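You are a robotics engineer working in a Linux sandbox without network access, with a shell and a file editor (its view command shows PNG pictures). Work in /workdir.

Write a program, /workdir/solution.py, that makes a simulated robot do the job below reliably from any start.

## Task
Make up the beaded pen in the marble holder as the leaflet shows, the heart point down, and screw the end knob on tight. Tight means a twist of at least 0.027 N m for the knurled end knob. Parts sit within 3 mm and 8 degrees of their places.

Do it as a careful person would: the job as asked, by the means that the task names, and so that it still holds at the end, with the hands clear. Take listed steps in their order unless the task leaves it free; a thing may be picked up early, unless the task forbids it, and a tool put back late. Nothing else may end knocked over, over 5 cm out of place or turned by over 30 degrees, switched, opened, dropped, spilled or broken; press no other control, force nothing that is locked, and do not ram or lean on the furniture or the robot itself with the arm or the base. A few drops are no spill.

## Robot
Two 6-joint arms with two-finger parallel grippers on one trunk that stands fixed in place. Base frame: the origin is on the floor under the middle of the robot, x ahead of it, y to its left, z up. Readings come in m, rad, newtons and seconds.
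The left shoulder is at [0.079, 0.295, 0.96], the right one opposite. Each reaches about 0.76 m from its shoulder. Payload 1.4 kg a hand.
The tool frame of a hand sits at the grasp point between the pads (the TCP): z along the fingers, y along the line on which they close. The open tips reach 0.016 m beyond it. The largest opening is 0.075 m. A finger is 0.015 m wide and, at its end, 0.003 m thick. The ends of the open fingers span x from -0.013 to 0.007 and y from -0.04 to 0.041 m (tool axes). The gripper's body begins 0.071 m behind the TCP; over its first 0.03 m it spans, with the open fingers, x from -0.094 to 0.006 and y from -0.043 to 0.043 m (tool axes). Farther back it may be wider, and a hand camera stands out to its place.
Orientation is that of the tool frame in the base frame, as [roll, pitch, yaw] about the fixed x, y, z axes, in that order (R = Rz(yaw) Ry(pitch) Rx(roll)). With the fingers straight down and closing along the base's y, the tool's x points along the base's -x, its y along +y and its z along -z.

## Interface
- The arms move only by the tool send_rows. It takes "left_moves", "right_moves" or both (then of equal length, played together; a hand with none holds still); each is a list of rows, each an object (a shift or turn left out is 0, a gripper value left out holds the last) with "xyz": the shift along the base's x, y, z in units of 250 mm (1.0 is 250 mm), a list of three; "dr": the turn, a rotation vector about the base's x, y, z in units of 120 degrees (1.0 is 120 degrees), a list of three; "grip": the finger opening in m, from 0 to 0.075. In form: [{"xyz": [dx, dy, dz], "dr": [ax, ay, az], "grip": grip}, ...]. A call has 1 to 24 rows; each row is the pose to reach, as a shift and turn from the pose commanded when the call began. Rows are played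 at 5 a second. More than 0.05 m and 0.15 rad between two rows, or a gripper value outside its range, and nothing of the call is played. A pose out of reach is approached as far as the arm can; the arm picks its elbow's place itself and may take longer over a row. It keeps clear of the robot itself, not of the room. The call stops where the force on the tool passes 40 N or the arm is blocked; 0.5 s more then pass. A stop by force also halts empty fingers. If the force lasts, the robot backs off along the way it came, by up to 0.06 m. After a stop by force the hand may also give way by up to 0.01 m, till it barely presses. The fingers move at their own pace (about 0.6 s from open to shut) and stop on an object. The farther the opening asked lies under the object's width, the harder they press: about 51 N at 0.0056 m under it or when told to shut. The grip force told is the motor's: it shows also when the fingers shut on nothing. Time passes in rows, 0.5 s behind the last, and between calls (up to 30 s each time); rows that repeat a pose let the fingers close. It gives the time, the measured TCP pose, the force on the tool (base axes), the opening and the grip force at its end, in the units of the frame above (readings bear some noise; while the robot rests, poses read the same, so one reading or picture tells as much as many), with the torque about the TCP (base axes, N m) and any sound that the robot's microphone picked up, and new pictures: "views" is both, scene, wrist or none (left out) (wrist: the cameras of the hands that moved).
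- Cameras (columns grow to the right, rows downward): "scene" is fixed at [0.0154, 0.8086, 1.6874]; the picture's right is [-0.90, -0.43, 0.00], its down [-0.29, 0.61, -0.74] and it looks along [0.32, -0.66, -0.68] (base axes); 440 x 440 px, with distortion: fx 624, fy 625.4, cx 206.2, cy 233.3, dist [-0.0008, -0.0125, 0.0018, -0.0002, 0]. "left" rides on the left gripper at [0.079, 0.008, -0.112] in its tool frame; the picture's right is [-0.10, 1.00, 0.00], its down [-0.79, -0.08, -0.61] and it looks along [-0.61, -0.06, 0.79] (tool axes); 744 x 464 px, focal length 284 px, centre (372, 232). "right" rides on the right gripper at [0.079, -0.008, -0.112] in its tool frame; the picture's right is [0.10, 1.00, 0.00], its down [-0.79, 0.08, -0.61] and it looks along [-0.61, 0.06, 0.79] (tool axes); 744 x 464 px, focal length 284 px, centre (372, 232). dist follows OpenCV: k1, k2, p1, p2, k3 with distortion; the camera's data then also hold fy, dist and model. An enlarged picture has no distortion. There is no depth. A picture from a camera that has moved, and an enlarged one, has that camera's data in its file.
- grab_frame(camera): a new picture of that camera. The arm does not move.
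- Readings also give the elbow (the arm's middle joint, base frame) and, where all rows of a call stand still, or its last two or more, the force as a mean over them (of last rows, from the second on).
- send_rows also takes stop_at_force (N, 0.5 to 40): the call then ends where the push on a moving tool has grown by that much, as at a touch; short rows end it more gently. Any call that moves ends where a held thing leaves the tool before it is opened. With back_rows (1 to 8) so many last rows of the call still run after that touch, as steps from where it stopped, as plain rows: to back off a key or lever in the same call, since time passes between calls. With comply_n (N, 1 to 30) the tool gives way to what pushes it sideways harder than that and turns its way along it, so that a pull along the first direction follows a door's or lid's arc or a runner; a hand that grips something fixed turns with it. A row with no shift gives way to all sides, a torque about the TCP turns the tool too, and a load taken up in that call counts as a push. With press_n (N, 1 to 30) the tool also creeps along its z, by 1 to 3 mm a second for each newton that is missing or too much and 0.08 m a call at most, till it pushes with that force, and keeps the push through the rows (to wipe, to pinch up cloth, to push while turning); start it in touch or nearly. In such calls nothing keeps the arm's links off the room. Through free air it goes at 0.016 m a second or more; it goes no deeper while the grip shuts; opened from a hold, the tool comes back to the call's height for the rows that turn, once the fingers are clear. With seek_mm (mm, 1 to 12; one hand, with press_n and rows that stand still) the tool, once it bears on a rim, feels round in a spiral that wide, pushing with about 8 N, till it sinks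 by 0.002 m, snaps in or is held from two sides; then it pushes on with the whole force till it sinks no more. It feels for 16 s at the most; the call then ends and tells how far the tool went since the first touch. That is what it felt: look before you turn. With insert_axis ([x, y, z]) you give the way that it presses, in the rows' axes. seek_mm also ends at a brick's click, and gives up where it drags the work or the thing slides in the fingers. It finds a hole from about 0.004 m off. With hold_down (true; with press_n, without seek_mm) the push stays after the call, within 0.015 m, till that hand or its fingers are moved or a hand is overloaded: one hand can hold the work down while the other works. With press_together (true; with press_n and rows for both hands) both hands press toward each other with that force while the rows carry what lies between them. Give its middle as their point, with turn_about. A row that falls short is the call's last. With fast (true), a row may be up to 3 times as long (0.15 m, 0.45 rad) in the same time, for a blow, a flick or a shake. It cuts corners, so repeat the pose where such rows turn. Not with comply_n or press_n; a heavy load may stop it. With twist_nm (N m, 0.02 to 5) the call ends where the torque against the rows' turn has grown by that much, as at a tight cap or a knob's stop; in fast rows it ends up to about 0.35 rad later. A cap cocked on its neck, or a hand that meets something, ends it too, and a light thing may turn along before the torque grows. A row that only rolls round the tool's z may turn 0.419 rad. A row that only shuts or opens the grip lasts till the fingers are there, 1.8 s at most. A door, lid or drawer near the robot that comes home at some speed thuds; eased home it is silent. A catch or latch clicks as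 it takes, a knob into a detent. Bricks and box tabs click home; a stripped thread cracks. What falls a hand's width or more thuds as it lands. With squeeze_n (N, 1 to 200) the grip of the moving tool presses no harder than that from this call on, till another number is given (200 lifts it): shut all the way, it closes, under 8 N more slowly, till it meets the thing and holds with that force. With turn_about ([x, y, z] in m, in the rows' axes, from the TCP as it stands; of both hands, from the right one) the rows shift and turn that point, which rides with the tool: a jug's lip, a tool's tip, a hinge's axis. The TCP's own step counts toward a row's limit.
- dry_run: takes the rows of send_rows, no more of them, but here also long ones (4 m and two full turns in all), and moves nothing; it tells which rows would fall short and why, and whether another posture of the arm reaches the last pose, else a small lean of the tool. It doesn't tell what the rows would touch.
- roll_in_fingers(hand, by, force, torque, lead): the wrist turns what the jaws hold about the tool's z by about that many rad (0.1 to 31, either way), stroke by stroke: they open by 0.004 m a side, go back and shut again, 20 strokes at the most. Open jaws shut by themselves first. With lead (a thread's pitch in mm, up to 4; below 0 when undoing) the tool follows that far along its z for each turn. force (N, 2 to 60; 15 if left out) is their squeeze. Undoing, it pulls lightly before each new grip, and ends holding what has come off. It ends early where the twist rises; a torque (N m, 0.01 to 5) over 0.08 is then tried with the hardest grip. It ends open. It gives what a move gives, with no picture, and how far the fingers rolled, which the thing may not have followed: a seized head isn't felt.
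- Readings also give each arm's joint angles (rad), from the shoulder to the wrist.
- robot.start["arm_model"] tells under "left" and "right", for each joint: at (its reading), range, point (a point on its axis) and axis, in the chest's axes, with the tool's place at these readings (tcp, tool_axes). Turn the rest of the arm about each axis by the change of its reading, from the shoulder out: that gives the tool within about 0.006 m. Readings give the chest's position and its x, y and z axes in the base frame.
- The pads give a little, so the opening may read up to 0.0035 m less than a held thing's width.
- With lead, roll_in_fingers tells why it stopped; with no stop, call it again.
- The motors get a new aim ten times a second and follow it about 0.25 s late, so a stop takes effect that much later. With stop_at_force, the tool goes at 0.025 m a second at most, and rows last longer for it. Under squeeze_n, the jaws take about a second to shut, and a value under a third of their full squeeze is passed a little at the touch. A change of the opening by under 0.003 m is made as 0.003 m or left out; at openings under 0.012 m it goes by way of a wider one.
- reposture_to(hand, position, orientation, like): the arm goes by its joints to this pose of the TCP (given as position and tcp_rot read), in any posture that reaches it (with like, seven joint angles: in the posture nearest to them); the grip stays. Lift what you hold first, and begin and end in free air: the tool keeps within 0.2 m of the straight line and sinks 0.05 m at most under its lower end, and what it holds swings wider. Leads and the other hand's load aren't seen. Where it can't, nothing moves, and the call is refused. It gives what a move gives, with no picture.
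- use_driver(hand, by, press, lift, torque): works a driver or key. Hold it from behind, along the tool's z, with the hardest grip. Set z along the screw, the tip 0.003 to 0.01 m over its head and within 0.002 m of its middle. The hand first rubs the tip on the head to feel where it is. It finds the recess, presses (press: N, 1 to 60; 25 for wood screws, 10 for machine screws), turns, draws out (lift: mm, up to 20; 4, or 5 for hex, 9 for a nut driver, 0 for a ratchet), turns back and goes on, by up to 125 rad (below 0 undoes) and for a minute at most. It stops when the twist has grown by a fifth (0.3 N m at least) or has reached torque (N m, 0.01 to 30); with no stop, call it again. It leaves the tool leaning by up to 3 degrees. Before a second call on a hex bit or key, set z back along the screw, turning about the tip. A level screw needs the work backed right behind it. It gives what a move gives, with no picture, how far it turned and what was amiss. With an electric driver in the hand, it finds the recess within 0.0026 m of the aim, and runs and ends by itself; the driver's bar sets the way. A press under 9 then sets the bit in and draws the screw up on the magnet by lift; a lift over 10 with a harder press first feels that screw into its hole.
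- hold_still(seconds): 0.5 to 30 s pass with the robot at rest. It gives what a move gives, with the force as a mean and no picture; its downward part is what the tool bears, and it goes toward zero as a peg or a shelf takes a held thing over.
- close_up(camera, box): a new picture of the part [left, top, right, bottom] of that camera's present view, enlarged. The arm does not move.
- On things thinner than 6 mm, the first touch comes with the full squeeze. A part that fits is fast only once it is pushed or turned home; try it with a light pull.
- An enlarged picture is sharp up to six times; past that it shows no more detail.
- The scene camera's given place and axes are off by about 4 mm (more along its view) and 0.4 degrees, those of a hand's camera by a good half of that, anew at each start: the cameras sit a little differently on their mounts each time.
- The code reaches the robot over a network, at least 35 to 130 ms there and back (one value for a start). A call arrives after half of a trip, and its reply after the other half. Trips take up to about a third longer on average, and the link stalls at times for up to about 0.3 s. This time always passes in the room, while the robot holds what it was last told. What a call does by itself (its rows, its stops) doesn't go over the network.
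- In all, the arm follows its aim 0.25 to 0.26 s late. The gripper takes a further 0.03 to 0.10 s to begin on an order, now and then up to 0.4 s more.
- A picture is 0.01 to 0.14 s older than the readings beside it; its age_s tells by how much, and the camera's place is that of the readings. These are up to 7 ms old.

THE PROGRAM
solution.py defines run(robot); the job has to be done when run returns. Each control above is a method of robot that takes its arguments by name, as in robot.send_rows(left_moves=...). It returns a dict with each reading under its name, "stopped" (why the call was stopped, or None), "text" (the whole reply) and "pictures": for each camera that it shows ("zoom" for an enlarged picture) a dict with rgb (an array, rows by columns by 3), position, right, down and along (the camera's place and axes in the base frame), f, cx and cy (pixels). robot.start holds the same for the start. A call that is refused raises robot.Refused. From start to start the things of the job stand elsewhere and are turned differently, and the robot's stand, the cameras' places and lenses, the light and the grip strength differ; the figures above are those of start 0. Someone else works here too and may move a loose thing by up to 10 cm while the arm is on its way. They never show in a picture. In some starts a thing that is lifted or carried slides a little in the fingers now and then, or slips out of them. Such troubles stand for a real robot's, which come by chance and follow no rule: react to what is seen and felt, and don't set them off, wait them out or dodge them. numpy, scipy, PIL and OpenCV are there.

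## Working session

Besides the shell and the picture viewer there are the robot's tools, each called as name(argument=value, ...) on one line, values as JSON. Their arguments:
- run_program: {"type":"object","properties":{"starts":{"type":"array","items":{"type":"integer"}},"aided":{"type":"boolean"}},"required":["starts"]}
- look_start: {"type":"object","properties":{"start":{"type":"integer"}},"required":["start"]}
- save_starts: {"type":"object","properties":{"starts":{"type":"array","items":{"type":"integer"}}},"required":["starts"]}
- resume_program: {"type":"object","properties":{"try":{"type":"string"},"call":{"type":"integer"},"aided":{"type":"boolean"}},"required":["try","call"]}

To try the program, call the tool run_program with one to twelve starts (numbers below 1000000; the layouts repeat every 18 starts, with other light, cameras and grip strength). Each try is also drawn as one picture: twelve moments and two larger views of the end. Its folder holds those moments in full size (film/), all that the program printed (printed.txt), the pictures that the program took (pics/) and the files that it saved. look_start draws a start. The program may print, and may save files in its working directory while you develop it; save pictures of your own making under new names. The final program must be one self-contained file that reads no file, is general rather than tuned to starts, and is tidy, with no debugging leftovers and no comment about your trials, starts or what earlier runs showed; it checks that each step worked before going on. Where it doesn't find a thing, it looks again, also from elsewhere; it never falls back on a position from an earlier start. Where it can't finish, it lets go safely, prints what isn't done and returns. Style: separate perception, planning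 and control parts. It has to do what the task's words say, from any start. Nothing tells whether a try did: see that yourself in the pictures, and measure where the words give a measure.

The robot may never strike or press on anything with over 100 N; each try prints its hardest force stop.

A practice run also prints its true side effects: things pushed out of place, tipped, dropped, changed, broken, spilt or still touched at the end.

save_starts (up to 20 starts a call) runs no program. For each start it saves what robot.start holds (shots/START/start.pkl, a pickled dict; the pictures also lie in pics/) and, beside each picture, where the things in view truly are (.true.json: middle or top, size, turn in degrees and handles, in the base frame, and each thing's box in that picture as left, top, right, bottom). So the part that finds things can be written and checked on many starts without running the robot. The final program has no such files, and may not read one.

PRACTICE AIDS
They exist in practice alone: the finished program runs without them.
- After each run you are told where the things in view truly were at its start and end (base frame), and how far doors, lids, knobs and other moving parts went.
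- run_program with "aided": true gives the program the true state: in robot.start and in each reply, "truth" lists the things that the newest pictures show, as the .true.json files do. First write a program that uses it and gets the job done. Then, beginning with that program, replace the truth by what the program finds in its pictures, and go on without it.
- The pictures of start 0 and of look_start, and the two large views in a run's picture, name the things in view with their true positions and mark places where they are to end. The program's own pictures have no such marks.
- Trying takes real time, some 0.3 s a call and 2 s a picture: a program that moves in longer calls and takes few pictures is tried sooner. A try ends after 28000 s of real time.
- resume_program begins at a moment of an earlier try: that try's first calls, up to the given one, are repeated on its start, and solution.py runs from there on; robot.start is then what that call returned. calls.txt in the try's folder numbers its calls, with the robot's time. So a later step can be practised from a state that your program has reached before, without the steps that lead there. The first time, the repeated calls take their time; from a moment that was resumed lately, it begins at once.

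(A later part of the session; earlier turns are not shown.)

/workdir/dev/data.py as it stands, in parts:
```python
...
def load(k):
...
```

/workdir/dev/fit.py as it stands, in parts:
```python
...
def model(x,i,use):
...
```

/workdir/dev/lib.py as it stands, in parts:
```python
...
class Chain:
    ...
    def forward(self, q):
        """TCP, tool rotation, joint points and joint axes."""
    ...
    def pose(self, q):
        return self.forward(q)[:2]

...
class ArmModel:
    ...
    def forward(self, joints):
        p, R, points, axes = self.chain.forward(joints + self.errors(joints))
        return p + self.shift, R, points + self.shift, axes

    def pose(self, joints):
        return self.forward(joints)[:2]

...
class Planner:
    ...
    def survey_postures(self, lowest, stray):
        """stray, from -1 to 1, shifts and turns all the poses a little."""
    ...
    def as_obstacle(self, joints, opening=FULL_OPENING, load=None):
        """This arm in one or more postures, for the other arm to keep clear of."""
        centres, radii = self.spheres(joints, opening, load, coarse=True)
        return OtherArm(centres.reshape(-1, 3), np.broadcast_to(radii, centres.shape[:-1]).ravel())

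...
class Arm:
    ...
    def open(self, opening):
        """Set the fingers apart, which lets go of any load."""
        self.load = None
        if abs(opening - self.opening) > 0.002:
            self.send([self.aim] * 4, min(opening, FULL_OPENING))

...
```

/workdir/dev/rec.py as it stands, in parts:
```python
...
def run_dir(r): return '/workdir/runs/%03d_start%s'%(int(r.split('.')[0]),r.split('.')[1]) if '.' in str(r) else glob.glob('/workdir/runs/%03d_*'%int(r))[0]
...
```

```bash
cd /workdir && cat src/40_plan.py; ls runs/052_start219; sed -n 105,112p runs/052_start219/calls.txt | cut -c1-400; cat dev/harness.py | head -80
```

```text
# =============================================================================
# Planning: free space, routes and places to look from
# =============================================================================

FULL_OPENING = 0.075
TRAVEL_GAP, ARM_GAP = 0.025, 0.035      # kept from all things when travelling, and on top of that from the other arm
# Near the ends of a route less room will do: at most so much there, and so much more for each metre from there.
NARROWS = ((TRAVEL_GAP, 0.2), (0.013, 0.07), (0.007, 0.03))
LEAST_BEND = 0.52                       # rad at the elbow; in a straighter arm the joints' friction reads as a crash
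SPHERE_MARGIN = 0.004                   # by which the spheres that stand for a hand reach past it, away from the tips
SURROUNDINGS = [Block(box_points(0.31, 1.4, 0, 0)[:4], 0.0, 0.90),          # the robot's own stand
                Wall(np.array([0, 0.62, 0]), np.array([0, -1.0, 0])),       # bounds of the room that the arms may use
                Wall(np.array([0, -0.62, 0]), np.array([0, 1.0, 0]))]

# Poses of the left hand from which the table is mapped: x, y, z, and yaw, tilt and lean in degrees.
SURVEY_POSES = ((0.28, 0.36, 1.02, 10, 5, 0), (0.39, 0.34, 0.95, -45, 25, 0), (0.38, 0.24, 1.02, 35, 25, -15),
                (0.28, 0.18, 0.94, -10, 22, 20), (0.39, 0.12, 0.93, 30, 20, 0), (0.37, 0.06, 1.02, -60, 5, -10),
                (0.30, 0.00, 0.96, 0, 5, 0), (0.38, -0.05, 0.98, -30, 30, 15))


def ground(height):
    return Block(np.zeros(2), 10.0, height)


def sight_gap(target, offsets, screens):
    """How far the lines of sight to the target, from cameras at those offsets, pass from the screens."""
    line = target + np.multiply.outer(np.linspace(0.1, 0.9, 33), offsets)
    return np.min([thing.gap(line).min(0) for thing in screens], 0)


@functools.cache
def hand_spheres(millimetres):
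    """Rows of x, y, z and radius that fill the fingers and their rail, finely at the tips."""
    spheres = []
    for piece, (spacing, radius) in zip(hand_pieces(millimetres / 1000),
                                        2 * [(0.004, 0.0), (0.011, 0.003), (0.025, 0.006)] + [(0.032, 0.008)]):
        corners = piece.reshape(2, 2, 2, 3)
        blends = [np.linspace([1, 0], [0, 1], 1 + int(np.ceil(norm(np.diff(corners, axis=k)).max() / spacing)))
                  for k in range(3)]
        centres = np.einsum("ai,bj,ck,ijkx->abcx", *blends, corners).reshape(-1, 3)
        spheres.append(np.column_stack([centres, np.full(len(centres), radius)]))
    return np.vstack(spheres)


@dataclass(eq=False)
class OtherArm:
    """The other arm as an obstacle."""

    centres: np.ndarray
    radii: np.ndarray

    def gap(self, points, radii=0.0):
        reach = self.radii[:, None] + np.max(radii) + ARM_GAP + FAR
        near = np.all((points > (self.centres - reach).min(0)) & (points < (self.centres + reach).max(0)), -1)
        gaps = np.full(points.shape[:-1], np.inf)
        gaps[near] = (cdist(points[near], self.centres) - self.radii).min(1) - ARM_GAP
        return np.minimum(gaps - radii, FAR)


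class Planner:
    """Finds postures and routes for one arm. A hand is described by its opening and its load, if any."""

    def __init__(self, model):
        self.model = model
        self.base = model.chain.points[0]
        self.mirror = np.sign(self.base[1])
        self.shunned = []       # postures in which something went wrong
        self.parked = model.joints_for(np.array([0.24, 0.40 * self.mirror, 1.0]), tool_rotation(0, 0))[0]

    def parked_obstacle(self):
        return self.as_obstacle(self.parked)

    def survey_postures(self, lowest, stray):
        """stray, from -1 to 1, shifts and turns all the poses a little."""
        for x, y, z, *angles in SURVEY_POSES:
            yaw, tilt, lean = np.radians(angles) * [self.mirror, 1, self.mirror]
            R = tool_rotation(yaw + 0.15 * stray, tilt) @ rot([lean, 0, 0])
            joints, reached = self.model.joints_for(np.array([x, (y + 0.03 * stray) * self.mirror, max(z, lowest)]), R)
            if reached:
                yield joints

    def postures(self, p, R, seed=None):
        """Joints for tool poses, and a cost that grows as they get awkward and is infinite where they fail."""
        q, reached = self.model.joints_for(p, R, seed)
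        limits = self.model.chain.limits
        room = np.minimum(q - limits[:, 0], limits[:, 1] - q).min(-1)
        strain = np.max([0 * room, (0.28 - room) / 0.22, 2 - q[..., ELBOW] / LEAST_BEND, (q[..., ELBOW] - 2.3) / 0.55,
                         (np.abs(q[..., WRIST[1]] - np.pi / 2) - 0.8) / 0.55], 0)
        doubt = sum(np.maximum(1 - norm(q - posture) / 0.5, 0) for posture in self.shunned)
        return q, np.where(reached & (strain < 1), strain ** 2 + doubt, np.inf)

    def spheres(self, joints, opening, load=None, coarse=False):
        """Centres and radii of spheres that cover the arm and its load."""
        p, R, points, _ = self.model.forward(np.asarray(joints))
        hand = ([(-0.044, 0, -0.07, 0.07), (-0.012, 0, -0.015, 0.025 + opening / 2)] if coarse
                else hand_spheres(round(1000 * opening)))
        camera = self.model.mount_place + [0.008, 0, -0.008]
        local = [hand, [(-0.044, 0, z, 0.035) for z in (-0.105, -0.135, -0.165, -0.195)],
                 [(*camera, 0.022)], [(x, 0, camera[2], 0.012) for x in (0.005, 0.025, 0.045, 0.062)]]
        if load:
            reach, radius = (ROD_TOP - 0.003, 0.006) if load.kind is BARREL else (0, norm(load.kind.points).max())
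            heights = np.arange(-reach, reach + 1e-3, 0.019)
            local.append([(*(load.offset + z * load.turn[:, 2]), radius) for z in heights])
        local = np.vstack(local)
        links = [(1, 2, share, 0.05) for share in ((0, 0.25, 0.5, 0.75) if coarse else (0.75,))]
        links += [(2, 3, share, 0.05) for share in (0, 0.2, 0.4, 0.6, 0.8)] + [(3, 4, share, 0.042) for share in (0, 1)]
        centres = [(1 - share) * points[..., a, :] + share * points[..., b, :] for a, b, share, _ in links]
        return (np.concatenate([p[..., None, :] + local[:, :3] @ np.swapaxes(R, -1, -2), np.stack(centres, -2)], -2),
                np.r_[local[:, 3], [link[3] for link in links]])

    def as_obstacle(self, joints, opening=FULL_OPENING, load=None):
        """This arm in one or more postures, for the other arm to keep clear of."""
        centres, radii = self.spheres(joints, opening, load, coarse=True)
        return OtherArm(centres.reshape(-1, 3), np.broadcast_to(radii, centres.shape[:-1]).ravel())

    def gap(self, joints, obstacles, opening, load=None, trim=0.0):
        """For each posture, how far the arm stays from the obstacles, with its spheres made smaller by trim."""
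        centres, radii = self.spheres(joints, opening, load)
        radii = np.maximum(radii - trim, 0)
        return np.min([thing.gap(centres, radii).min(-1) for thing in obstacles], 0).clip(None, FAR)

    def stations(self):
        """A stock of easy postures over the table, with their camera's place and axes."""
        x, y, z, yaw, tilt = np.random.default_rng(0).uniform([0.18, -0.45, 0.82, -1.3, -0.1],
                                                              [0.62, 0.50, 1.08, 1.3, 1.2], (12000, 5)).T
        p = np.column_stack([x, y, z])
        R = tool_rotation(heading(p - self.base) + yaw, tilt)
        q, cost = self.postures(p, R)
        return (q[cost < 0.4], *self.model.camera(p[cost < 0.4], R[cost < 0.4]))

    def route(self, start, goal, obstacles, opening, load=None):
        """Postures between which the joints can run straight from start to goal, by the roomiest way; or None."""
        ends = np.array([start, goal])
        end_places, end_gaps = self.model.pose(ends)[0], self.gap(ends, obstacles, opening, load)

        def clear(joints, narrowest, widening):
            from_ends = norm(self.model.pose(joints)[0][:, None] - end_places)
            needed = (np.minimum(end_gaps - 0.003, narrowest) + widening * from_ends).min(1).clip(None, TRAVEL_GAP)
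            return self.gap(joints, obstacles, opening, load) >= needed

        ways = (self.search(ends, lambda joints: clear(joints, *narrows)) for narrows in NARROWS)
        return next(filter(None, ways), None)

    def search(self, ends, clear):
        """The shortest way between two postures on which all postures are clear, or None."""
        def passable(a, b):
            return clear(np.linspace(a, b, 3 + int(np.abs(b - a).max() / 0.03))).all()

        if passable(*ends):
            return [ends[1]]
        vias = [self.parked]
        for q, p, R in zip(ends, *self.model.pose(ends)):
            homeward = level(heading(self.base - p))
            up, back = combinations_of([0.04, 0.09, 0.16], [0 * UP, 0.05 * homeward, 0.12 * homeward, -0.06 * R[:, 2]])
            lifted, cost = self.postures(p + up[:, None] * UP + back, np.broadcast_to(R, (len(up), 3, 3)), q)
            vias += list(lifted[np.isfinite(cost)])
        stock = self.stations[0]
        vias = np.vstack([vias, stock[np.argsort(cdist(stock, ends).sum(1))[:800:16]]])
        nodes = np.vstack([ends, vias[clear(vias)]])
        places = self.model.pose(nodes)[0]
        lengths, checked = cdist(places, places) + 0.1 * cdist(nodes, nodes) + 0.08, {}
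        while len(checked) < 250:
            total, before = dijkstra(lengths, indices=1, return_predecessors=True)
            if np.isinf(total[0]):
                break
            way = [0]
            while way[-1] != 1:
                way.append(before[way[-1]])
            for a, b in zip(way, way[1:]):
                if (a, b) not in checked:
                    checked[a, b] = passable(nodes[a], nodes[b])
                if not checked[a, b]:
                    lengths[a, b] = lengths[b, a] = np.inf
                    break
            else:
                return list(nodes[way[1:]])
        return None

    def outlooks(self, target, screens):
        """Stations whose camera sees the target past the fingers and the screens, and its offset from the target."""
        joints, places, axes = self.stations
        right, down, depth = np.einsum("ni,nij->jn", target - places, axes)
        framed = (depth > 0.13) & (np.abs(right) < 0.8 * depth) & (np.abs(down + 0.45 * depth) < 0.17 * depth)
        joints, offsets = joints[framed], places[framed] - target
        free = sight_gap(target, offsets, screens) > 0.005
        return joints[free], offsets[free]

    def viewpoints(self, target, now, earlier, obstacles, screens, opening, load=None):
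        """Postures for a close look at the target, best first, well off the earlier cameras' lines of sight."""
        joints, offsets = self.outlooks(target, screens)
        steepness = angle_between(offsets, UP) - np.radians(52 if earlier else 38)
        cost = 6 * np.abs(norm(offsets) - 0.2) + np.abs(steepness) + 0.12 * norm(joints - now)
        for place in earlier:
            cost += 3 * np.maximum(np.radians(50) - angle_between(offsets, place - target), 0)
        order = np.argsort(cost)[:40]
        return [joints[k] for k in order if self.gap(joints[k], obstacles, opening, load) > TRAVEL_GAP]

    def watchpoints(self, target, part, worker_view, now, obstacles, screens):
        """Postures from which a part in the other hand and the target below it show best, each from another side.

        The line of sight has to cross that of the other hand's camera, and yet to pass between its fingers.
        """
        joints, offsets = self.outlooks(target, screens)
        across = np.abs(np.sin(heading(offsets) - heading(worker_view.place - target)))
        steep = np.maximum(np.radians(55) - angle_between(offsets, UP), 0)
        merit = across / np.maximum(norm(offsets), 0.25) * np.exp(-steep - 0.05 * norm(joints - now))
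        sectors = np.round(heading(offsets) / np.radians(8))
        order = np.concatenate([[]] + [np.flatnonzero(sectors == sector)[np.argsort(-merit[sectors == sector])[:12]]
                                       for sector in set(sectors[across > 0.5])]).astype(int)
        order = order[self.gap(joints[order], obstacles, FULL_OPENING) > TRAVEL_GAP] if len(order) else order
        below, best = target + turned_solid([(4, 0), (4, -30)], 6), {}
        for k in order:
            if len(best.setdefault(sectors[k], [])) < 4:
                view = View(self.model, joints[k], FULL_OPENING, None, worker_view.hands[0])
                merit[k] *= bulk_in_sight(view, part) * np.mean(~hidden(view, below, hand_solids(view))) ** 2
                best[sectors[k]].append(k)
        chosen = [max(ks, key=lambda k: merit[k]) for ks in best.values()]
        return [joints[k] for k in sorted(chosen, key=lambda k: -merit[k]) if merit[k] > 0]
c
calls.txt
cp149.pkl
cp167.pkl
cp189.pkl
cp213.pkl
cp234.pkl
cp254.pkl
cp295.pkl
cp316.pkl
cp362.pkl
cp382.pkl
cp412.pkl
cp438.pkl
cp458.pkl
cp533.pkl
cp558.pkl
cp583.pkl
cp60.pkl
cp603.pkl
cp634.pkl
cp77.pkl
film
film.png
log.txt
pics
printed.txt
sends.pkl
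solution.py
v
105 242.3 s grab_frame
106 246.6 s send_rows
107 246.7 s grab_frame
108 252.2 s send_rows
109 252.3 s grab_frame
110 253.4 s send_rows
111 258.7 s send_rows
112 261.3 s send_rows
import sys,os,pickle,time
sys.path.insert(0,'/workdir/dev')
from lib import *
import lib
np.set_printoptions(precision=1,suppress=True,linewidth=170)
REAL=[None];TRUTH={};COUNT=[0]
class Proxy:
    def __getattr__(s,n):
        if n.startswith('__'): raise AttributeError(n)
        a=getattr(REAL[0],n)
        if not callable(a) or isinstance(a,type): return a
        def f(**k):
            r=a(**k);COUNT[0]+=1;note(r)
            return r
        return f
def note(r):
    T=r.get('truth')
    if T:
        names={t['name'] for t in T}
        for n in names: TRUTH[n]=[t for t in T if t['name']==n]
def attach(robot):
    REAL[0]=robot;note(robot.start);return Proxy()
def checkpoint(name,state):
    pickle.dump((state,TRUTH,COUNT[0]),open(name+'.pkl','wb'));print('checkpoint',name,'call',COUNT[0])
def restore(path):
    state,T,n=pickle.load(open(path,'rb'));TRUTH.update(T);COUNT[0]=n;return state
def save(v,name):
    cv2.imwrite(name+'.png',np.rot90(v.rgb,2)[...,::-1]);pickle.dump((v,dict(TRUTH)),open(name+'.view','wb'))
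def sheet(files,out='/workdir/a.png',cols=2,scale=1.0):
    ims=[cv2.imread(f) if isinstance(f,str) else f for f in files]
    ims=[cv2.resize(i,(int(744*scale),int(464*scale)),interpolation=cv2.INTER_AREA) for i in ims]
    for i,f in zip(ims,files):
        if isinstance(f,str): cv2.putText(i,os.path.basename(f)[:-4],(4,14),0,0.5,(0,255,255))
    while len(ims)%cols: ims.append(ims[0]*0)
    cv2.imwrite(out,np.vstack([np.hstack(ims[i:i+cols]) for i in range(0,len(ims),cols)]))
def ld(n):
    v,T=pickle.load(open(n if n.endswith('.view') else n+'.view','rb'))
    if not hasattr(v,'other_hand'):
        v.other_hand=getattr(v,'other',None) if v.model.side=='right' else None
        v.model.white=np.array([0.02,0.04])
    v.update();return v,T
def draw(v,pieces,p,R,shift=(0,0),im=None,like=None):
    if im is None:
        im=v.rgb[...,::-1].copy() if like is None else cv2.cvtColor((likeness(v,like)*255).astype(np.uint8),cv2.COLOR_GRAY2BGR)
    for c,X,u,n in outline(v,pieces,p,R):
        for a in u+shift: cv2.circle(im,tuple(np.round((a-.5)*16).astype(int)),12,(255,255,0),-1,cv2.LINE_AA,4)
    return im
def up(im): return np.rot90(im,2).copy()
```

```bash
cd /workdir && export OMP_NUM_THREADS=1 && cat > dev/oor.py <<'EOF'
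from rec import *
np.set_printoptions(precision=3,suppress=True,linewidth=200)
for r,n in (('52.219',110),('52.221',116),('52.208',103)):
    d=run_dir(r);S=pickle.load(open(d+'/sends.pkl','rb'))
    j,T,c=pickle.load(open(sorted(glob.glob(d+'/cp*.pkl'),key=lambda f:int(f.split('cp')[-1][:-4]))[1],'rb'))
    L,Rr=j.crew.arms
    print('==',r)
    left=[s for s in S if s[0]<n and s[1]=='left'][-1]
    print('left at',left[8],L.model.pose(left[8])[0])
    k=[i for i,s in enumerate(S) if s[0]<n][-1]
    for s in S[k-1:k+2]:
        cnt,side,mot,jo,aim,lag,aims,mot2,jo2,grip,o,path=s
        print(cnt,side,'from',mot,Rr.model.pose(mot)[0],'to',mot2,Rr.model.pose(mot2)[0])
    s=S[k+1];print('next starts at',s[2],Rr.model.pose(s[2])[0])
    print('survey',[(q.round(2),Rr.model.pose(q)[0].round(2)) for q in Rr.planner.survey_postures(0,0)] if r=='52.219' else '')
    ob=L.planner.as_obstacle(left[8],0.011)
    print('gap',Rr.planner.gap(np.array([S[k][7],s[2]]),[ob],0.075), Rr.model.chain.limits.T)
    print('elbows',L.model.forward(left[8])[2][1:5].round(2).tolist(),Rr.model.forward(s[2])[2][1:5].round(2).tolist())
EOF
cd dev && PYTHONPATH=.:$PYTHONPATH python3 oor.py; cat ../runs/051_start241/printed.txt
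```

```text
== 52.219
left at [ 0.694  0.279  2.326 -0.263  2.27   0.571] [0.417 0.113 0.858]
106 right from [ 0.296 -0.362  2.31   0.69   1.272  0.089] [ 0.281 -0.18   0.942] to [0.554 0.286 1.668 0.951 1.88  1.018] [ 0.389 -0.12   0.928]
108 right from [0.554 0.286 1.668 0.951 1.88  1.018] [ 0.389 -0.12   0.928] to [ 0.773  0.508  0.998  1.435  1.712 -0.311] [ 0.369 -0.059  1.02 ]
111 right from [ 0.778  0.508  1.009  1.427  1.702 -0.241] [ 0.364 -0.054  1.016] to [-0.44  -0.17   1.89   1.349  1.562 -0.466] [ 0.237 -0.398  1.   ]
next starts at [ 0.778  0.508  1.009  1.427  1.702 -0.241] [ 0.364 -0.054  1.016]
survey [(array([-0.26, -0.12,  1.76,  1.35,  1.56, -0.12]), array([ 0.28, -0.36,  1.02])), (array([-0.2 ,  0.04,  1.88,  0.89,  1.21, -0.97]), array([ 0.39, -0.34,  0.95])), (array([0.35, 0.21, 1.42, 1.41, 2.08, 0.98]), array([ 0.38, -0.24,  1.02])), (array([ 0.3 , -0.35,  2.31,  0.69,  1.27,  0.09]), array([ 0.28, -0.18,  0.94])), (array([0.55, 0.28, 1.66, 0.95, 1.88, 1.02]), array([ 0.39, -0.12,  0.93])), (array([ 0.77,  0.51,  1.  ,  1.43,  1.72, -0.31]), array([ 0.37, -0.06,  1.02])), (array([0.86, 0.46, 1.3 , 1.25, 1.64, 0.83]), array([ 0.3 , -0.  ,  0.96])), (array([0.78, 0.39, 1.41, 0.71, 1.44, 0.19]), array([0.38, 0.05, 0.98]))]
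gap [-0.017 -0.021] [[-2.583 -1.536  0.035 -1.536  0.035 -2.059]
 [ 3.019  2.059  3.054  1.536  3.107  2.059]]
elbows [[0.07, 0.29, 0.96], [0.12, 0.24, 1.21], [0.26, 0.13, 1.03], [0.32, 0.08, 1.01]] [[0.08, -0.29, 0.96], [0.18, -0.19, 1.19], [0.35, -0.02, 1.26], [0.39, 0.01, 1.19]]
== 52.221
left at [ 0.468  0.812  1.635 -0.42   2.056  0.161] [0.619 0.092 0.858]
113 right from [0.723 0.473 1.142 1.209 1.698 0.429] [ 0.384 -0.03   0.994] to [0.871 0.453 1.301 1.261 1.648 0.845] [ 0.3   -0.     0.962]
115 right from [0.871 0.453 1.301 1.261 1.648 0.845] [ 0.3   -0.     0.962] to [0.946 0.207 1.573 0.968 1.834 0.616] [ 0.306 -0.009  0.981]
118 right from [0.815 0.343 1.45  0.754 1.519 0.279] [0.364 0.039 0.979] to [-0.412 -0.159  1.889  1.344  1.58  -0.438] [ 0.244 -0.398  0.998]
next starts at [0.815 0.343 1.45  0.754 1.519 0.279] [0.364 0.039 0.979]
survey 
gap [-0.008 -0.04 ] [[-2.583 -1.536  0.035 -1.536  0.035 -2.059]
 [ 3.019  2.059  3.054  1.536  3.107  2.059]]
elbows [[0.07, 0.29, 0.96], [0.24, 0.21, 1.14], [0.42, 0.12, 0.99], [0.49, 0.08, 0.99]] [[0.09, -0.29, 0.96], [0.15, -0.22, 1.21], [0.32, -0.04, 1.21], [0.37, 0.01, 1.16]]
== 52.208
left at [ 0.842  0.189  2.416 -0.139  2.499  0.898] [0.384 0.123 0.851]
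99 right from [-0.184  0.139  1.784  1.016  1.2   -0.934] [ 0.39  -0.339  0.952] to [ 0.268 -0.239  2.244  0.784  1.255  0.082] [ 0.28  -0.18   0.939]
101 right from [ 0.268 -0.239  2.244  0.784  1.255  0.082] [ 0.28  -0.18   0.939] to [0.517 0.365 1.564 1.087 1.86  1.002] [ 0.389 -0.12   0.931]
104 right from [0.707 0.496 1.295 1.328 1.728 0.862] [ 0.339 -0.041  0.95 ] to [-0.347 -0.096  1.846  1.505  1.536 -0.412] [ 0.225 -0.38   1.   ]
next starts at [0.707 0.496 1.295 1.328 1.728 0.862] [ 0.339 -0.041  0.95 ]
survey 
gap [ 0.029 -0.029] [[-2.583 -1.536  0.035 -1.536  0.035 -2.059]
 [ 3.019  2.059  3.054  1.536  3.107  2.059]]
elbows [[0.09, 0.29, 0.96], [0.13, 0.25, 1.22], [0.24, 0.12, 1.03], [0.29, 0.06, 1.0]] [[0.06, -0.29, 0.96], [0.16, -0.2, 1.19], [0.35, -0.04, 1.19], [0.38, -0.01, 1.12]]
Setback: the right arm did not get through: out of reach
The pen is made up and its knob is tight.
```

```bash
cd /workdir && grep -n "lined up" runs/052_*/log.txt | cut -c1-150; awk -F'[][]' '{n=$2+0; if(n>=165&&n<=330) print}' runs/052_start208/log.txt | cut -c1-200 | head -120; sed -n 95,164p src/17_obstacles.py
```

```text
runs/052_start208/log.txt:95:[254] SETBACK the purple bead cannot be lined up
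runs/052_start208/log.txt:141:[322] SETBACK the purple bead cannot be lined up
[169] identify [167, 169] purple bead [554. -90. 737.] -> purple bead [550.5 -90.2 740.3] ax[0. 0.] yaw0 T-off [-0.5 -2.2 -6.7] yaw -9 tilt 0 [1, 1]
[169] PICK purple bead r yaw 29 tilt 35 lean 0 hold 35 w16 o28 gz12 c0.12
[176]  relocate [167, 169, 176] [-0.5 0.4 0.4] purple bead [550. -89.8 740.6] ax[-0. -0.] yaw0 T-off [-1. -1.8 -6.4] yaw -9 tilt 0 [1, 1, 0.99]
[186]  pinch 13.7 3.4 at [545.9 -91.7 749.8]
[187] picked opening 13.7
[187] ---- step 1 real 300s cpu 48s
[194]  load [193, 194] off [-0. -0. 11.3] purple bead [333.2 178.3 941.6] ax[0.8 0.5] yaw30 T-off [ 3.2 -0.7 -4.4] yaw 34 tilt 26 F0.69 [0.97, 1] 2 [-2.  1.2 0.9]
[194]  pen [191, 192] pen barrel [321.6 159.3 822.7] ax[0.6 1.4] yaw0 T-off [ 1.6 -0.7 -4.3] yaw -102 tilt 1 [0.77, 0.98]
[194]  => across, along [19.2 33.4]
[194]  watcher dist 359.9 elev 24.3 az diff -151.7 worker yaw 60.1
[200]  load [199, 200] off [-0.2 -0. 11.5] purple bead [330.6 173.5 927.3] ax[-0.8 -0.3] yaw30 T-off [ 3.6 -0.5 -3.7] yaw 34 tilt 27 F0.66 [0.95, 1] 2 [-2.  0.8 0.4]
[200]  pen [197, 198] pen barrel [321.7 159.5 822.9] ax[0.6 1.3] yaw0 T-off [ 1.7 -0.5 -4.1] yaw -102 tilt 1 [0.98, 0.99]
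[200]  => across, along [14.2 18.8]
[200]  landing miss 13.2 wrist [57.7 -3.6]
[206]  load [205, 206] off [-0.2 0. 11.6] purple bead [327.2 169.7 929.9] ax[-0.6 -0.5] yaw30 T-off [ 4.2 -0.3 -4.1] yaw 34 tilt 27 F0.68 [0.94, 1] 2 [-1.8 0.5 0.5]
[206]  pen [203, 204] pen barrel [322.2 159.3 822.9] ax[0.6 1.4] yaw0 T-off [ 2.2 -0.7 -4.1] yaw -102 tilt 1 [0.97, 0.97]
[206]  => across, along [ 9. 21.3]
[206]  landing miss 8.0 wrist [35.  3.8]
[212]  load [211, 212] off [-0.2 0. 11.6] purple bead [326.3 168.5 925.9] ax[-0.2 0. ] yaw30 T-off [ 3.3 0.5 -4.1] yaw 34 tilt 27 F0.68 [0.97, 1] 2 [-2.1 1.  0.9]
[212]  pen [209, 210] pen barrel [321.8 159.8 823.1] ax[0.6 1.4] yaw0 T-off [ 1.8 -0.2 -3.9] yaw -102 tilt 1 [0.96, 0.98]
[212]  => across, along [ 7.3 17. ]
[212]  landing miss 6.4 wrist [27.7 1.7]
[218]  load [217, 218] off [-0.3 0. 11.6] purple bead [327.4 169.5 933. ] ax[-0.8 -0.8] yaw30 T-off [ 2.4 0.5 -3. ] yaw 33 tilt 27 F0.67 [0.97, 1] 2 [-2.7 1.1 1.1]
[218]  pen [215, 216] pen barrel [321.2 160.5 823.5] ax[0.6 1.1] yaw0 T-off [ 1.2 0.5 -3.5] yaw -102 tilt 1 [0.98, 0.98]
[218]  => across, along [ 8.8 23.7]
[218]  landing miss 7.7 wrist [33.5 -4.2]
[224]  load [223, 224] off [-0.3 0. 11.6] purple bead [325.5 170.1 932.8] ax[-0.4 -1.1] yaw30 T-off [ 3.5 0.1 -3.2] yaw 34 tilt 26 F0.69 [0.93, 1] 2 [-2.  0.6 0.8]
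[224]  pen [221, 222] pen barrel [321.8 159.5 823.1] ax[0.6 1.4] yaw0 T-off [ 1.8 -0.5 -3.9] yaw -102 tilt 1 [0.98, 0.98]
[224]  => across, along [ 8.7 23.9]
[224]  landing miss 7.7 wrist [32.7 11.1]
[230]  load [229, 230] off [-0.3 0. 11.7] purple bead [326.4 167.7 933.7] ax[-0.6 -0.6] yaw30 T-off [ 3.4 0.7 -3.3] yaw 34 tilt 27 F0.67 [0.94, 1] 2 [-2.6 1.2 0.7]
[230]  pen [227, 228] pen barrel [321.4 160.4 823.2] ax[0.6 1.3] yaw0 T-off [ 1.4 0.4 -3.8] yaw -102 tilt 1 [0.98, 0.98]
[230]  => across, along [ 6.4 24.7]
[230]  landing miss 5.4 wrist [23.3 -4.4]
[236]  load [235, 236] off [-0.3 0. 11.6] purple bead [325.8 168.7 930.9] ax[-0.7 -0.6] yaw29 T-off [ 2.8 0.7 -3.1] yaw 33 tilt 27 F0.68 [0.95, 1] 2 [-2.4 1.6 1.2]
[236]  pen [233, 234] pen barrel [321.6 160.4 823.4] ax[0.6 1.1] yaw0 T-off [ 1.6 0.4 -3.6] yaw -102 tilt 1 [0.97, 0.98]
[236]  => across, along [ 7.3 21.7]
[236]  landing miss 6.2 wrist [27.1 3. ]
[242]  load [241, 242] off [-0.3 0. 11.6] purple bead [326.2 168.6 933.8] ax[-0.5 -1.2] yaw30 T-off [ 2.2 1.6 -3.2] yaw 33 tilt 26 F0.68 [0.94, 1] 2 [-3.7 1.6 0.7]
[242]  pen [239, 240] pen barrel [320.2 160.9 823.3] ax[0.6 1.4] yaw0 T-off [ 0.2 0.9 -3.7] yaw -102 tilt 1 [0.99, 0.98]
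[242]  => across, along [ 7.2 24.7]
[242]  landing miss 6.3 wrist [26.7 -7.5]
[248]  load [247, 248] off [-0.3 0. 11.6] purple bead [325. 170.8 932. ] ax[-0.5 -0.8] yaw29 T-off [ 3.  0.8 -3. ] yaw 33 tilt 27 F0.69 [0.94, 1] 2 [-2.4 1.5 1.4]
[248]  pen [245, 246] pen barrel [321.5 160.6 823.5] ax[0.6 1. ] yaw0 T-off [ 1.5 0.6 -3.5] yaw -102 tilt 1 [0.97, 0.98]
[248]  => across, along [ 8.9 22.7]
[248]  landing miss 7.8 wrist [32.9 12. ]
[254]  load [253, 254] off [-0.3 0. 11.6] purple bead [326.2 168.1 931.4] ax[-0.5 -0.9] yaw29 T-off [ 3.2 0.1 -3.6] yaw 33 tilt 27 F0.69 [0.93, 1] 2 [-2.1 1.2 0.9]
[254]  pen [251, 252] pen barrel [321.7 159.9 823.1] ax[0.6 1.4] yaw0 T-off [ 1.7 -0.1 -3.9] yaw -102 tilt 1 [0.99, 0.98]
[254]  => across, along [ 6.8 22.5]
[254]  landing miss 5.8 wrist [25.5 0.7]
[254] SETBACK the purple bead cannot be lined up
[255] ---- step 1 real 373s cpu 56s
[262]  load [261, 262] off [-0.2 -0. 11.5] purple bead [327.6 170.5 959.9] ax[ 0.7 -0.9] yaw0 T-off [ 3.6 -0.5 -3.1] yaw 4 tilt 25 F0.61 [0.92, 1] 2 [-1.6 2.  1.4]
[262]  pen [259, 260] pen barrel [322. 159.4 822.8] ax[0.7 1.5] yaw0 T-off [ 2. -0.6 -4.2] yaw -102 tilt 1 [0.95, 0.8]
[262]  => across, along [ 8.8 51.4]
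[262]  watcher dist 343.7 elev 27.6 az diff -120.8 worker yaw 30.2
[268]  load [267, 268] off [-0.2 -0. 11.5] purple bead [328.9 168.4 935.1] ax[-0.9 -1.5] yaw0 T-off [ 2.9 0.4 -2.9] yaw 3 tilt 26 F0.63 [0.91, 1] 2 [-2.5 2.1 1.7]
[268]  pen [265, 266] pen barrel [321.1 159.8 823.6] ax[0.7 1.6] yaw0 T-off [ 1.1 -0.2 -3.4] yaw -102 tilt 1 [0.87, 0.79]
[268]  => across, along [ 8.9 25.8]
[268]  landing miss 8.1 wrist [ 33.7 -17.2]
[274]  load [273, 274] off [-0.2 -0. 11.4] purple bead [325.8 170. 929.3] ax[-0.4 -0.8] yaw0 T-off [ 3.8 -0. -3.7] yaw 3 tilt 26 F0.59 [0.93, 1] 2 [-1.5 2.  1.7]
[274]  pen [271, 272] pen barrel [321.9 159.3 823.3] ax[0.6 1.7] yaw0 T-off [ 1.9 -0.7 -3.7] yaw -102 tilt 1 [0.88, 0.78]
[274]  => across, along [ 8.3 20.3]
[274]  landing miss 7.4 wrist [31. 6.]
[280]  load [279, 280] off [-0.2 -0. 11.5] purple bead [328.1 169.5 932.3] ax[-0.7 -0.9] yaw0 T-off [ 3.1 0.5 -3.7] yaw 3 tilt 26 F0.61 [0.92, 1] 2 [-2.  2.  1.1]
[280]  pen [277, 278] pen barrel [321.4 159.8 823.2] ax[0.7 1.7] yaw0 T-off [ 1.4 -0.2 -3.8] yaw -102 tilt 1 [0.88, 0.8]
[280]  => across, along [ 8.9 23.4]
[280]  landing miss 8.0 wrist [34.4 -9.8]
[286]  load [285, 286] off [-0.2 -0. 11.4] purple bead [326.5 170.3 935.7] ax[-0.9 -1. ] yaw0 T-off [ 4.5 -0.7 -3.3] yaw 4 tilt 26 F0.63 [0.92, 1] 2 [-1.1 2.2 1.8]
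[286]  pen [283, 284] pen barrel [322.2 159.5 823.6] ax[0.8 1.6] yaw0 T-off [ 2.2 -0.5 -3.4] yaw -102 tilt 1 [0.87, 0.77]
[286]  => across, along [ 8.5 26.5]
[286]  landing miss 7.7 wrist [32.3 5.6]
[292]  load [291, 292] off [-0.2 -0. 11.4] purple bead [327.5 170.3 935.2] ax[-0.5 -1.1] yaw0 T-off [ 2.5 0.3 -3.8] yaw 4 tilt 26 F0.63 [0.93, 1] 2 [-2.4 2.  1.1]
[292]  pen [289, 290] pen barrel [321.1 160.1 823.4] ax[0.7 1.7] yaw0 T-off [ 1.1 0.1 -3.6] yaw -102 tilt 1 [0.83, 0.8]
[292]  => across, along [ 8.9 26.1]
[292]  landing miss 8.1 wrist [34.9 -7.2]
[298]  load [297, 298] off [-0.2 -0. 11.5] purple bead [325.4 171.1 935.5] ax[-0.6 -0.9] yaw0 T-off [ 3.4 0.1 -3.5] yaw 4 tilt 26 F0.64 [0.94, 1] 2 [-1.3 1.3 1.5]
[298]  pen [295, 296] pen barrel [322.1 159.2 823.5] ax[0.6 1.8] yaw0 T-off [ 2.1 -0.8 -3.5] yaw -102 tilt 1 [0.88, 0.77]
[298]  => across, along [ 8.9 26.3]
[298]  landing miss 8.2 wrist [32.9 11.6]
[304]  load [303, 304] off [-0.2 -0. 11.5] purple bead [329.1 169.8 934.5] ax[-0.6 -0.8] yaw0 T-off [ 4.1 -0.2 -3.5] yaw 4 tilt 26 F0.62 [0.93, 1] 2 [-1.4 1.1 1.1]
[304]  pen [301, 302] pen barrel [321.9 159.4 823.3] ax[0.7 1.8] yaw0 T-off [ 1.9 -0.6 -3.7] yaw -102 tilt 1 [0.87, 0.79]
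[304]  => across, along [ 9.4 25.6]
[304]  landing miss 8.6 wrist [ 36.8 -10.6]
[310]  load [309, 310] off [-0.2 -0. 11.4] purple bead [327.7 169.6 934.1] ax[-0.7 -1. ] yaw0 T-off [ 2.7 0.6 -2.9] yaw 3 tilt 26 F0.60 [0.92, 1] 2 [-2.6 2.3 1.9]
[310]  pen [307, 308] pen barrel [320.8 159.9 823.7] ax[0.7 1.5] yaw0 T-off [ 0.8 -0.1 -3.3] yaw -102 tilt 1 [0.82, 0.81]
[310]  => across, along [ 9.1 24.8]
[310]  landing miss 8.2 wrist [ 35.4 -10.3]
[316]  load [315, 316] off [-0.2 -0. 11.4] purple bead [325.1 170.9 934.1] ax[-0.8 -1.2] yaw0 T-off [ 3.1 0.9 -2.9] yaw 4 tilt 26 F0.63 [0.92, 1] 2 [-2.5 2.  1.9]
[316]  pen [313, 314] pen barrel [321. 160.1 823.6] ax[0.7 1.5] yaw0 T-off [ 1.  0.1 -3.4] yaw -102 tilt 1 [0.82, 0.8]
[316]  => across, along [ 8.6 24.8]
[316]  landing miss 7.7 wrist [32.4 6.2]
[322]  load [321, 322] off [-0.2 -0. 11.4] purple bead [326.8 171. 937.6] ax[-0.9 -1.4] yaw0 T-off [ 3.8 0. -3.4] yaw 4 tilt 25 F0.63 [0.9, 1] 2 [-1.3 1.5 1.9]
[322]  pen [319, 320] pen barrel [322.1 159.4 823.6] ax[0.7 1.7] yaw0 T-off [ 2.1 -0.6 -3.4] yaw -102 tilt 1 [0.85, 0.76]
[322]  => across, along [ 9.3 28.4]
[322]  landing miss 8.6 wrist [36.  5.5]
[322] SETBACK the purple bead cannot be lined up
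[322] PUT DOWN None
        doubt = 0.0 if self.identified else 0.004
        return Block(self.p, norm((points - self.p)[:, :2]).max() + doubt, points[:, 2].max() + doubt)


def standing_pen(mouth):
    return Part(BARREL, mouth - MOUTH_LEVEL * PLUMB[:, 2], PLUMB)


@dataclass(eq=False)
class Load:
    """A part in a hand: its place and turn in the tool frame, and the hand's pose when it was picked up."""

    kind: Kind
    offset: np.ndarray
    turn: np.ndarray
    width: float
    picked_with: np.ndarray
    picked_at: np.ndarray = None

    def part(self, p, R):
        return Part(self.kind, p + R @ self.offset, R @ self.turn, True)

    def tool_pose(self, p, R):
        """The pose (or poses) of the tool that gives the part this pose."""
        tool = R @ self.turn.T
        return p - tool @ self.offset, tool

    def felt_as(self, opening):
        """The opening tells whether the six-sided barrel is held by its flats or by its corners."""
        if self.kind is BARREL and (opening < 0.0103) != (self.width < 0.0103):
            self.turn, self.width = self.turn @ spin(np.pi / 6), 0.0215 - self.width

    @property
    def overhang(self):
        """How far the fingertips reach past the part's lower end."""
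        return max(0.0, -((fingertips(self.width) - self.offset) @ self.turn[:, 2]).min() - self.kind.height / 2)


@dataclass(eq=False)
class Scene:
    """What is known of the table."""

    table: float
    walls: list
    blocks: list = field(default_factory=list)
    bare: np.ndarray = None         # mask of the free table on the grid
    holder: np.ndarray = None       # the socket's mouth
    socket_yaw: float = None        # the heading of one of its flats
    parts: list = field(default_factory=list)
    pen: Part = None                # the barrel, once it stands in the holder
    soundings: list = field(default_factory=list)       # points measured on the table's top

    def obstacles(self, without=()):
        things = self.walls + self.blocks + [part.block for part in self.parts if part not in without]
        if self.holder is not None:
            things.append(Block(self.holder, HOLDER_RADIUS + 0.002, self.holder[2]))
        if self.pen and self.pen not in without:
            things.append(Block(self.pen.at(0.04), 0.014, self.pen.at(ROD_TOP + KNOB.height)[2]))
        return [thing for thing in things if thing not in without]

    def table_at(self, point):
        """The table's height as measured near a place."""
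        soundings = np.array(self.soundings + [np.r_[self.holder[:2], self.table]])
        return np.average(soundings[:, 2], weights=1 / (norm((soundings - point)[:, :2]) + 0.03) ** 2)

    def support(self, part):
        """The block on which a part lies, or None for the table."""
        under = [block for block in self.blocks if block.corners.ndim > 1 and block.aside(part.at(
            part.kind.grips[0][2])) < 0 and part.foot > (self.table + min(block.top, self.table + 0.014)) / 2]
        return min(under, key=lambda block: abs(block.top - part.foot), default=None)
```

```bash
cd /workdir && export OMP_NUM_THREADS=1 && cat > dev/oor2.py <<'EOF'
from rec import *
np.set_printoptions(precision=0,suppress=True,linewidth=200)
for r,lo,hi in (('52.208',95,225),('52.219',104,150),('52.221',112,150)):
    d=run_dir(r);S=pickle.load(open(d+'/sends.pkl','rb'))
    print(r)
    for s in S:
        cnt,side,mot,jo,aim,lag,aims,mot2,jo2,grip,o,path=s
        if side=='right' and lo<=cnt<=hi and grip is None:
            print(cnt,'aim-mot',(aims[-1]-mot2)*1000,'droop',lag[:,0]*1000,'miss',((path[0][-1]-jo2)*1000) if path else None)
EOF
cd dev && PYTHONPATH=.:$PYTHONPATH python3 oor2.py
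```

```text
52.208
95 aim-mot [-2. -2. -5.  3.  2.  1.] droop [ 0. -7. -1. -1. -4.  1.] miss [-2.  7. -2.  1.  2. -2.]
97 aim-mot [ 1.  5.  2. -5. -1.  0.] droop [-1. -0. -2.  1. -2. -1.] miss [ 1.  4.  2. -3.  4.  3.]
99 aim-mot [-0. -5.  3. -4. -2.  2.] droop [-0.  2. -1. -2.  1.  1.] miss [-2. -4.  1.  1. -6. -1.]
101 aim-mot [ 1.  5. -4.  1.  4.  6.] droop [-1. -1.  0. -1. -3.  1.] miss [ 2.  4. -2. -1.  5.  4.]
104 aim-mot [-48.  36. -40. -46.  23.  15.] droop [ 0.  2. -1. -2.  1.  4.] miss [-47.  37. -42. -47.  24.  12.]
126 aim-mot [-43.  38. -41. -38.  46.  19.] droop [-30.  34. -32. -35.  24.  15.] miss [-15.   2.  -7.  -1.  21.   2.]
128 aim-mot [-57.  26. -13. -55. -11.  13.] droop [-41.  35. -37. -36.  36.  17.] miss [-17. -11.  21. -17. -44.  -3.]
130 aim-mot [-71.   2.   4. -23.  19.  -1.] droop [-57.  25. -24. -51.  23.  15.] miss [-15. -21.  24.  31.  -8. -17.]
132 aim-mot [-37.  29. -28.  15.  52.  27.] droop [-70.  12.  -8. -35.  16.   1.] miss [ 32.  13. -15.  48.  32.  25.]
134 aim-mot [-34. -12.  27.  -3.  58.  20.] droop [-53.  22. -20. -22.  32.  17.] miss [ 19. -39.  53.  16.  30.   4.]
136 aim-mot [-41. -48.  73. -58.  35.  21.] droop [-39.   9.  -6.  -9.  42.  20.] miss [ -0. -53.  74. -45.  -5.   2.]
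139 aim-mot [-43.  39. -44. -57.  24.  15.] droop [-40.  -5.   7. -22.  38.  21.] miss [ -2.  49. -57. -42. -17.  -6.]
140 aim-mot [-39.  33. -34. -51.  22.  19.] droop [-41.  11.  -9. -35.  25.  16.] miss [  4.  17. -19. -12.  -1.   4.]
149 aim-mot [-57. -30.  78. -54. -46.  22.] droop [-39.  19. -17. -41.  25.  18.] miss [-19. -57. 102.  -6. -69.   5.]
166 aim-mot [-34.  19. -30. -19.  42.  33.] droop [-52.   4.  -2. -47.  10.  23.] miss [ 18.  22. -35.  34.  30.  10.]
168 aim-mot [-37.  14.   6. -52.  39.  17.] droop [-39.  18. -16. -32.  24.  30.] miss [  1.   2.  15. -14.  12. -14.]
171 aim-mot [-42.   3.  23. -76.  15.  22.] droop [-38.  20.  -2. -45.  35.  17.] miss [ -4. -22.  32. -37. -18.   6.]
172 aim-mot [-43.   9.   6. -57.  16.  28.] droop [-41.   7.  11. -58.  22.  21.] miss [ -2.  -3. -11.   6.  -2.   6.]
173 aim-mot [-42.  -3.  19. -66.  18.  29.] droop [-42.   5.   5. -55.  21.  25.] miss [  1.  -3.  18. -15.   2.   2.]
174 aim-mot [-42.  -1.  18. -69.  11.  30.] droop [-42.   3.  13. -62.  22.  26.] miss [  1.   1.   2.  -4. -16.   2.]
175 aim-mot [-41.   7.  14. -61.  12.  30.] droop [-42.   4.  14. -64.  14.  27.] miss [ 1. -2. -3.  6. -1.  1.]
177 aim-mot [-38.  10.   9. -60.  11.  28.] droop [-42.   3.  13. -61.  14.  28.] miss [ 3.  3. -7.  4. -0. -1.]
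178 aim-mot [-38.   9.   9. -58.  11.  25.] droop [-40.   4.   9. -59.  14.  27.] miss [ 1.  0.  2. -1. -0. -0.]
179 aim-mot [-38.  15.  10. -63.  12.  26.] droop [-40.   4.  10. -60.  14.  27.] miss [ 1.  6. -3. -1.  0.  0.]
187 aim-mot [-39.  -5.  15. -62.  14.  26.] droop [-40.   4.  10. -60.  14.  27.] miss [-0. -4.  7. -5. -0.  0.]
188 aim-mot [-38. -54.  87. -86.  27.  20.] droop [-40.   4.  10. -60.  14.  27.] miss [  1. -53.  75. -28.  10.  -8.]
189 aim-mot [ -37.  -89.  169. -122.   20.   21.] droop [-39. -10.  25. -70.  24.  19.] miss [  1. -84. 147. -54.  -1.   3.]
195 aim-mot [ -37.  -88.  150. -118.   21.   25.] droop [-38. -23.  37. -70.  23.  22.] miss [  0. -61. 111. -47.  -4.   5.]
196 aim-mot [ -38.  -79.  144. -108.   15.   32.] droop [-38. -32.  46. -70.  20.  26.] miss [ -0. -41.  94. -35.  -4.   5.]
201 aim-mot [ -38.  -76.  139. -105.   15.   31.] droop [-38. -39.  54. -70.  18.  28.] miss [ -1. -30.  82. -30.  -1.   0.]
202 aim-mot [ -44.  -72.  129. -101.   14.   30.] droop [-38. -47.  62. -70.  18.  29.] miss [ -1. -17.  63. -27.  -1.  -0.]
207 aim-mot [-42. -75. 133. -99.  15.  26.] droop [-41. -56.  70. -70.  17.  29.] miss [  1. -12.  58. -23.   1.  -1.]
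208 aim-mot [ -40.  -76.  133. -105.   16.   25.] droop [-40. -62.  70. -70.  17.  28.] miss [ -1. -21.  58. -29.   1.  -1.]
213 aim-mot [ -39.  -83.  131. -102.   22.   25.] droop [-41. -70.  70. -70.  17.  28.] miss [ -0.  -7.  55. -26.   1.   0.]
214 aim-mot [-39. -70. 130. -97.  20.  25.] droop [-41. -70.  70. -70.  19.  28.] miss [ -0.  -7.  54. -22.  -1.   0.]
219 aim-mot [ -40.  -81.  134. -102.   13.   28.] droop [-41. -70.  70. -70.  18.  28.] miss [ -0.  -5.  58. -26.  -2.  -1.]
220 aim-mot [-39. -72. 131. -99.  19.  24.] droop [-41. -70.  70. -70.  17.  27.] miss [ -0.  -8.  55. -23.   5.  -1.]
225 aim-mot [-43. -78. 127. -97.  16.  24.] droop [-41. -70.  70. -70.  19.  26.] miss [ -0.  -2.  51. -20.  -6.  -1.]
52.219
104 aim-mot [-3.  3.  2. -3. -4. -3.] droop [ 0. -4. -0. -3.  3.  2.] miss [-2.  9.  1.  2. -3. -3.]
106 aim-mot [ 1.  3. -6.  2.  4.  1.] droop [-1.  3.  0. -2. -0. -1.] miss [ 0. -2. -4.  3.  1. -0.]
108 aim-mot [ 1.  3. -3.  0.  0. -3.] droop [-1.  2. -3.  1.  1. -1.] miss [-0. -1.  2. -2.  3. -0.]
111 aim-mot [  0.  18. -16.   0.   8.  -4.] droop [-1.  1. -1. -1.  3. -1.] miss [  3.  19. -17.   2.   8.  -1.]
131 aim-mot [ -1.  26. -27.   6.   3. -11.] droop [  2.  18. -17.   1.  11.  -2.] miss [ -5.   6.  -9.   4. -11. -11.]
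133 aim-mot [ -1.  15. -11.  -4.   4. -11.] droop [ -2.  23. -23.   4.   2. -10.] miss [ -1. -10.  10.  -6.   4.   1.]
135 aim-mot [-16.   8. -11.   7.  -4. -18.] droop [ -2.  14. -15.  -1.   6. -10.] miss [-14.  -4.   1.   9. -12. -10.]
137 aim-mot [ -8.  25. -33.  18.   3.  -9.] droop [-16.  11. -14.   8.  -4. -17.] miss [  7.  12. -16.   9.   6.   8.]
139 aim-mot [-11.  22. -26.  17.  -7. -19.] droop [ -9.  20. -26.  14.   1. -10.] miss [-3. -2.  4.  1. -7. -8.]
141 aim-mot [-12.   4. -30.  22.  -5. -18.] droop [-11.  19. -23.  15.  -3. -15.] miss [  1. -12. -11.  10.   1.  -1.]
144 aim-mot [ -4.  18. -13.   2.   1.  -7.] droop [-11.  10. -31.  22.  -2. -16.] miss [ 11.  12.  15. -22.   2.  11.]
146 aim-mot [ -5.  17. -23.  16.   1.  -9.] droop [ -4.  20. -17.   9.  -1.  -7.] miss [-2. -7. -2.  7. -0. -3.]
148 aim-mot [ -8.   3. -24.  22.   3. -14.] droop [ -5.  15. -19.  15.  -1.  -9.] miss [-2. -9. -2.  7.  7. -3.]
52.221
112 aim-mot [ -3. -12.   7.  -5.  -0.  -1.] droop [-2. -2.  8. -9. -0. -1.] miss [ 0. -8. -2.  6.  3. -2.]
113 aim-mot [ 0. -6.  9. -5. -4.  2.] droop [-2. -8.  6. -5.  2. -3.] miss [ 1.  5.  1. -1. -4.  3.]
115 aim-mot [  3. -10.   8.  -6.   3.  -3.] droop [-1. -3.  7. -6. -1. -0.] miss [ 3. -4. -0.  1.  2. -0.]
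118 aim-mot [-19. -15.   6.  10.   4. -13.] droop [ 1. -7.  7. -5. -0. -0.] miss [-18.  -5.  -3.  15.   0.  -9.]
135 aim-mot [ -8. -15.  -2.   9.   7.  -7.] droop [-16. -12.   5.   9.   1. -10.] miss [ 6. -5. -5. -1.  3.  1.]
137 aim-mot [ -9. -17.  12.   2.  -0.  -6.] droop [-11. -16.   1.   8.   4. -10.] miss [ 1. -3.  9. -5. -1.  6.]
139 aim-mot [  0. -29.  11.  14.   8.   8.] droop [-11. -18.   8.   4.   3.  -5.] miss [ 9. -8.  0. 11.  2. 11.]
141 aim-mot [ 1. -7. -1. 17.  5.  8.] droop [ -3. -24.   8.  14.   4.   4.] miss [ 1. 15. -7.  2. -2.  1.]
143 aim-mot [ 7. -9.  8.  9.  2.  7.] droop [ -2. -13.   3.  16.   2.   5.] miss [ 6.  0.  8. -9.  2.  5.]
145 aim-mot [  5. -23.  20.  -3.   6.   2.] droop [  4. -12.  10.   8.   4.   8.] miss [  4.  -7.   7. -10.   5.  -3.]
148 aim-mot [-15. -11.  -1.  10.   2. -12.] droop [  6. -18.  16.   1.   8.   5.] miss [-19.  11. -20.   8. -12. -14.]
150 aim-mot [  2. -47.  66. -26.   5.   3.] droop [-9. -8.  0.  7.  1. -8.] miss [  9. -43.  69. -30.   5.   8.]
```

```bash
cd /workdir && cat > solution.py <<'EOF'
import numpy as np
def run(robot):
    def go(d, n, side='right', **k):
        rows=[{'xyz':(np.array(d)*(i+1)/n/0.25).tolist()} for i in range(n)]
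        rows+= [rows[-1]]*3
        r=robot.send_rows(**{side+'_moves':rows},**k)
        print(side,d,'->',np.round(r[side+'_position'],4),r['stopped'],'|',r['text'].split('time')[0][:700] if 'reach' in r['text'] else '')
        if 'reach' in r['text']: print('   FULL',[l for l in r['text'].split('\n') if 'reach' in l or 'command' in l])
        return r
    r0=robot.start
    print(r0['left_position'],r0['right_position'])
    l=np.array(r0['left_position']);q=np.array(r0['right_position'])
    go(np.array([0.33,0.10,0.95])-l,8,'left')
    go(np.array([0.33,-0.2,0.95])-q,10)
    go([0,0.28,0],8)
    go([0,0,0],2)
    go([0,-0.1,0],4)
    go([0,-0.1,0],4)
    r=go([0,0.28,0],8)
    try:
        r=robot.reposture_to(hand='right',position=r['right_position'],orientation=r['right_tcp_rot'],like=None) if False else robot.reposture_to(hand='right',position=r['right_position'],orientation=r['right_tcp_rot'])
        print('reposture',r['right_position'],r['text'][:300])
    except robot.Refused as e: print('refused',e)
    go([0,-0.1,0],4)
    go([0,-0.1,0],4)
    r=go([0.4,-0.1,0],12)
    go([0,0,0],2)
    go([-0.1,0,0],4)
    go([-0.1,0,0],4)
EOF
```

```text
(no output)
```

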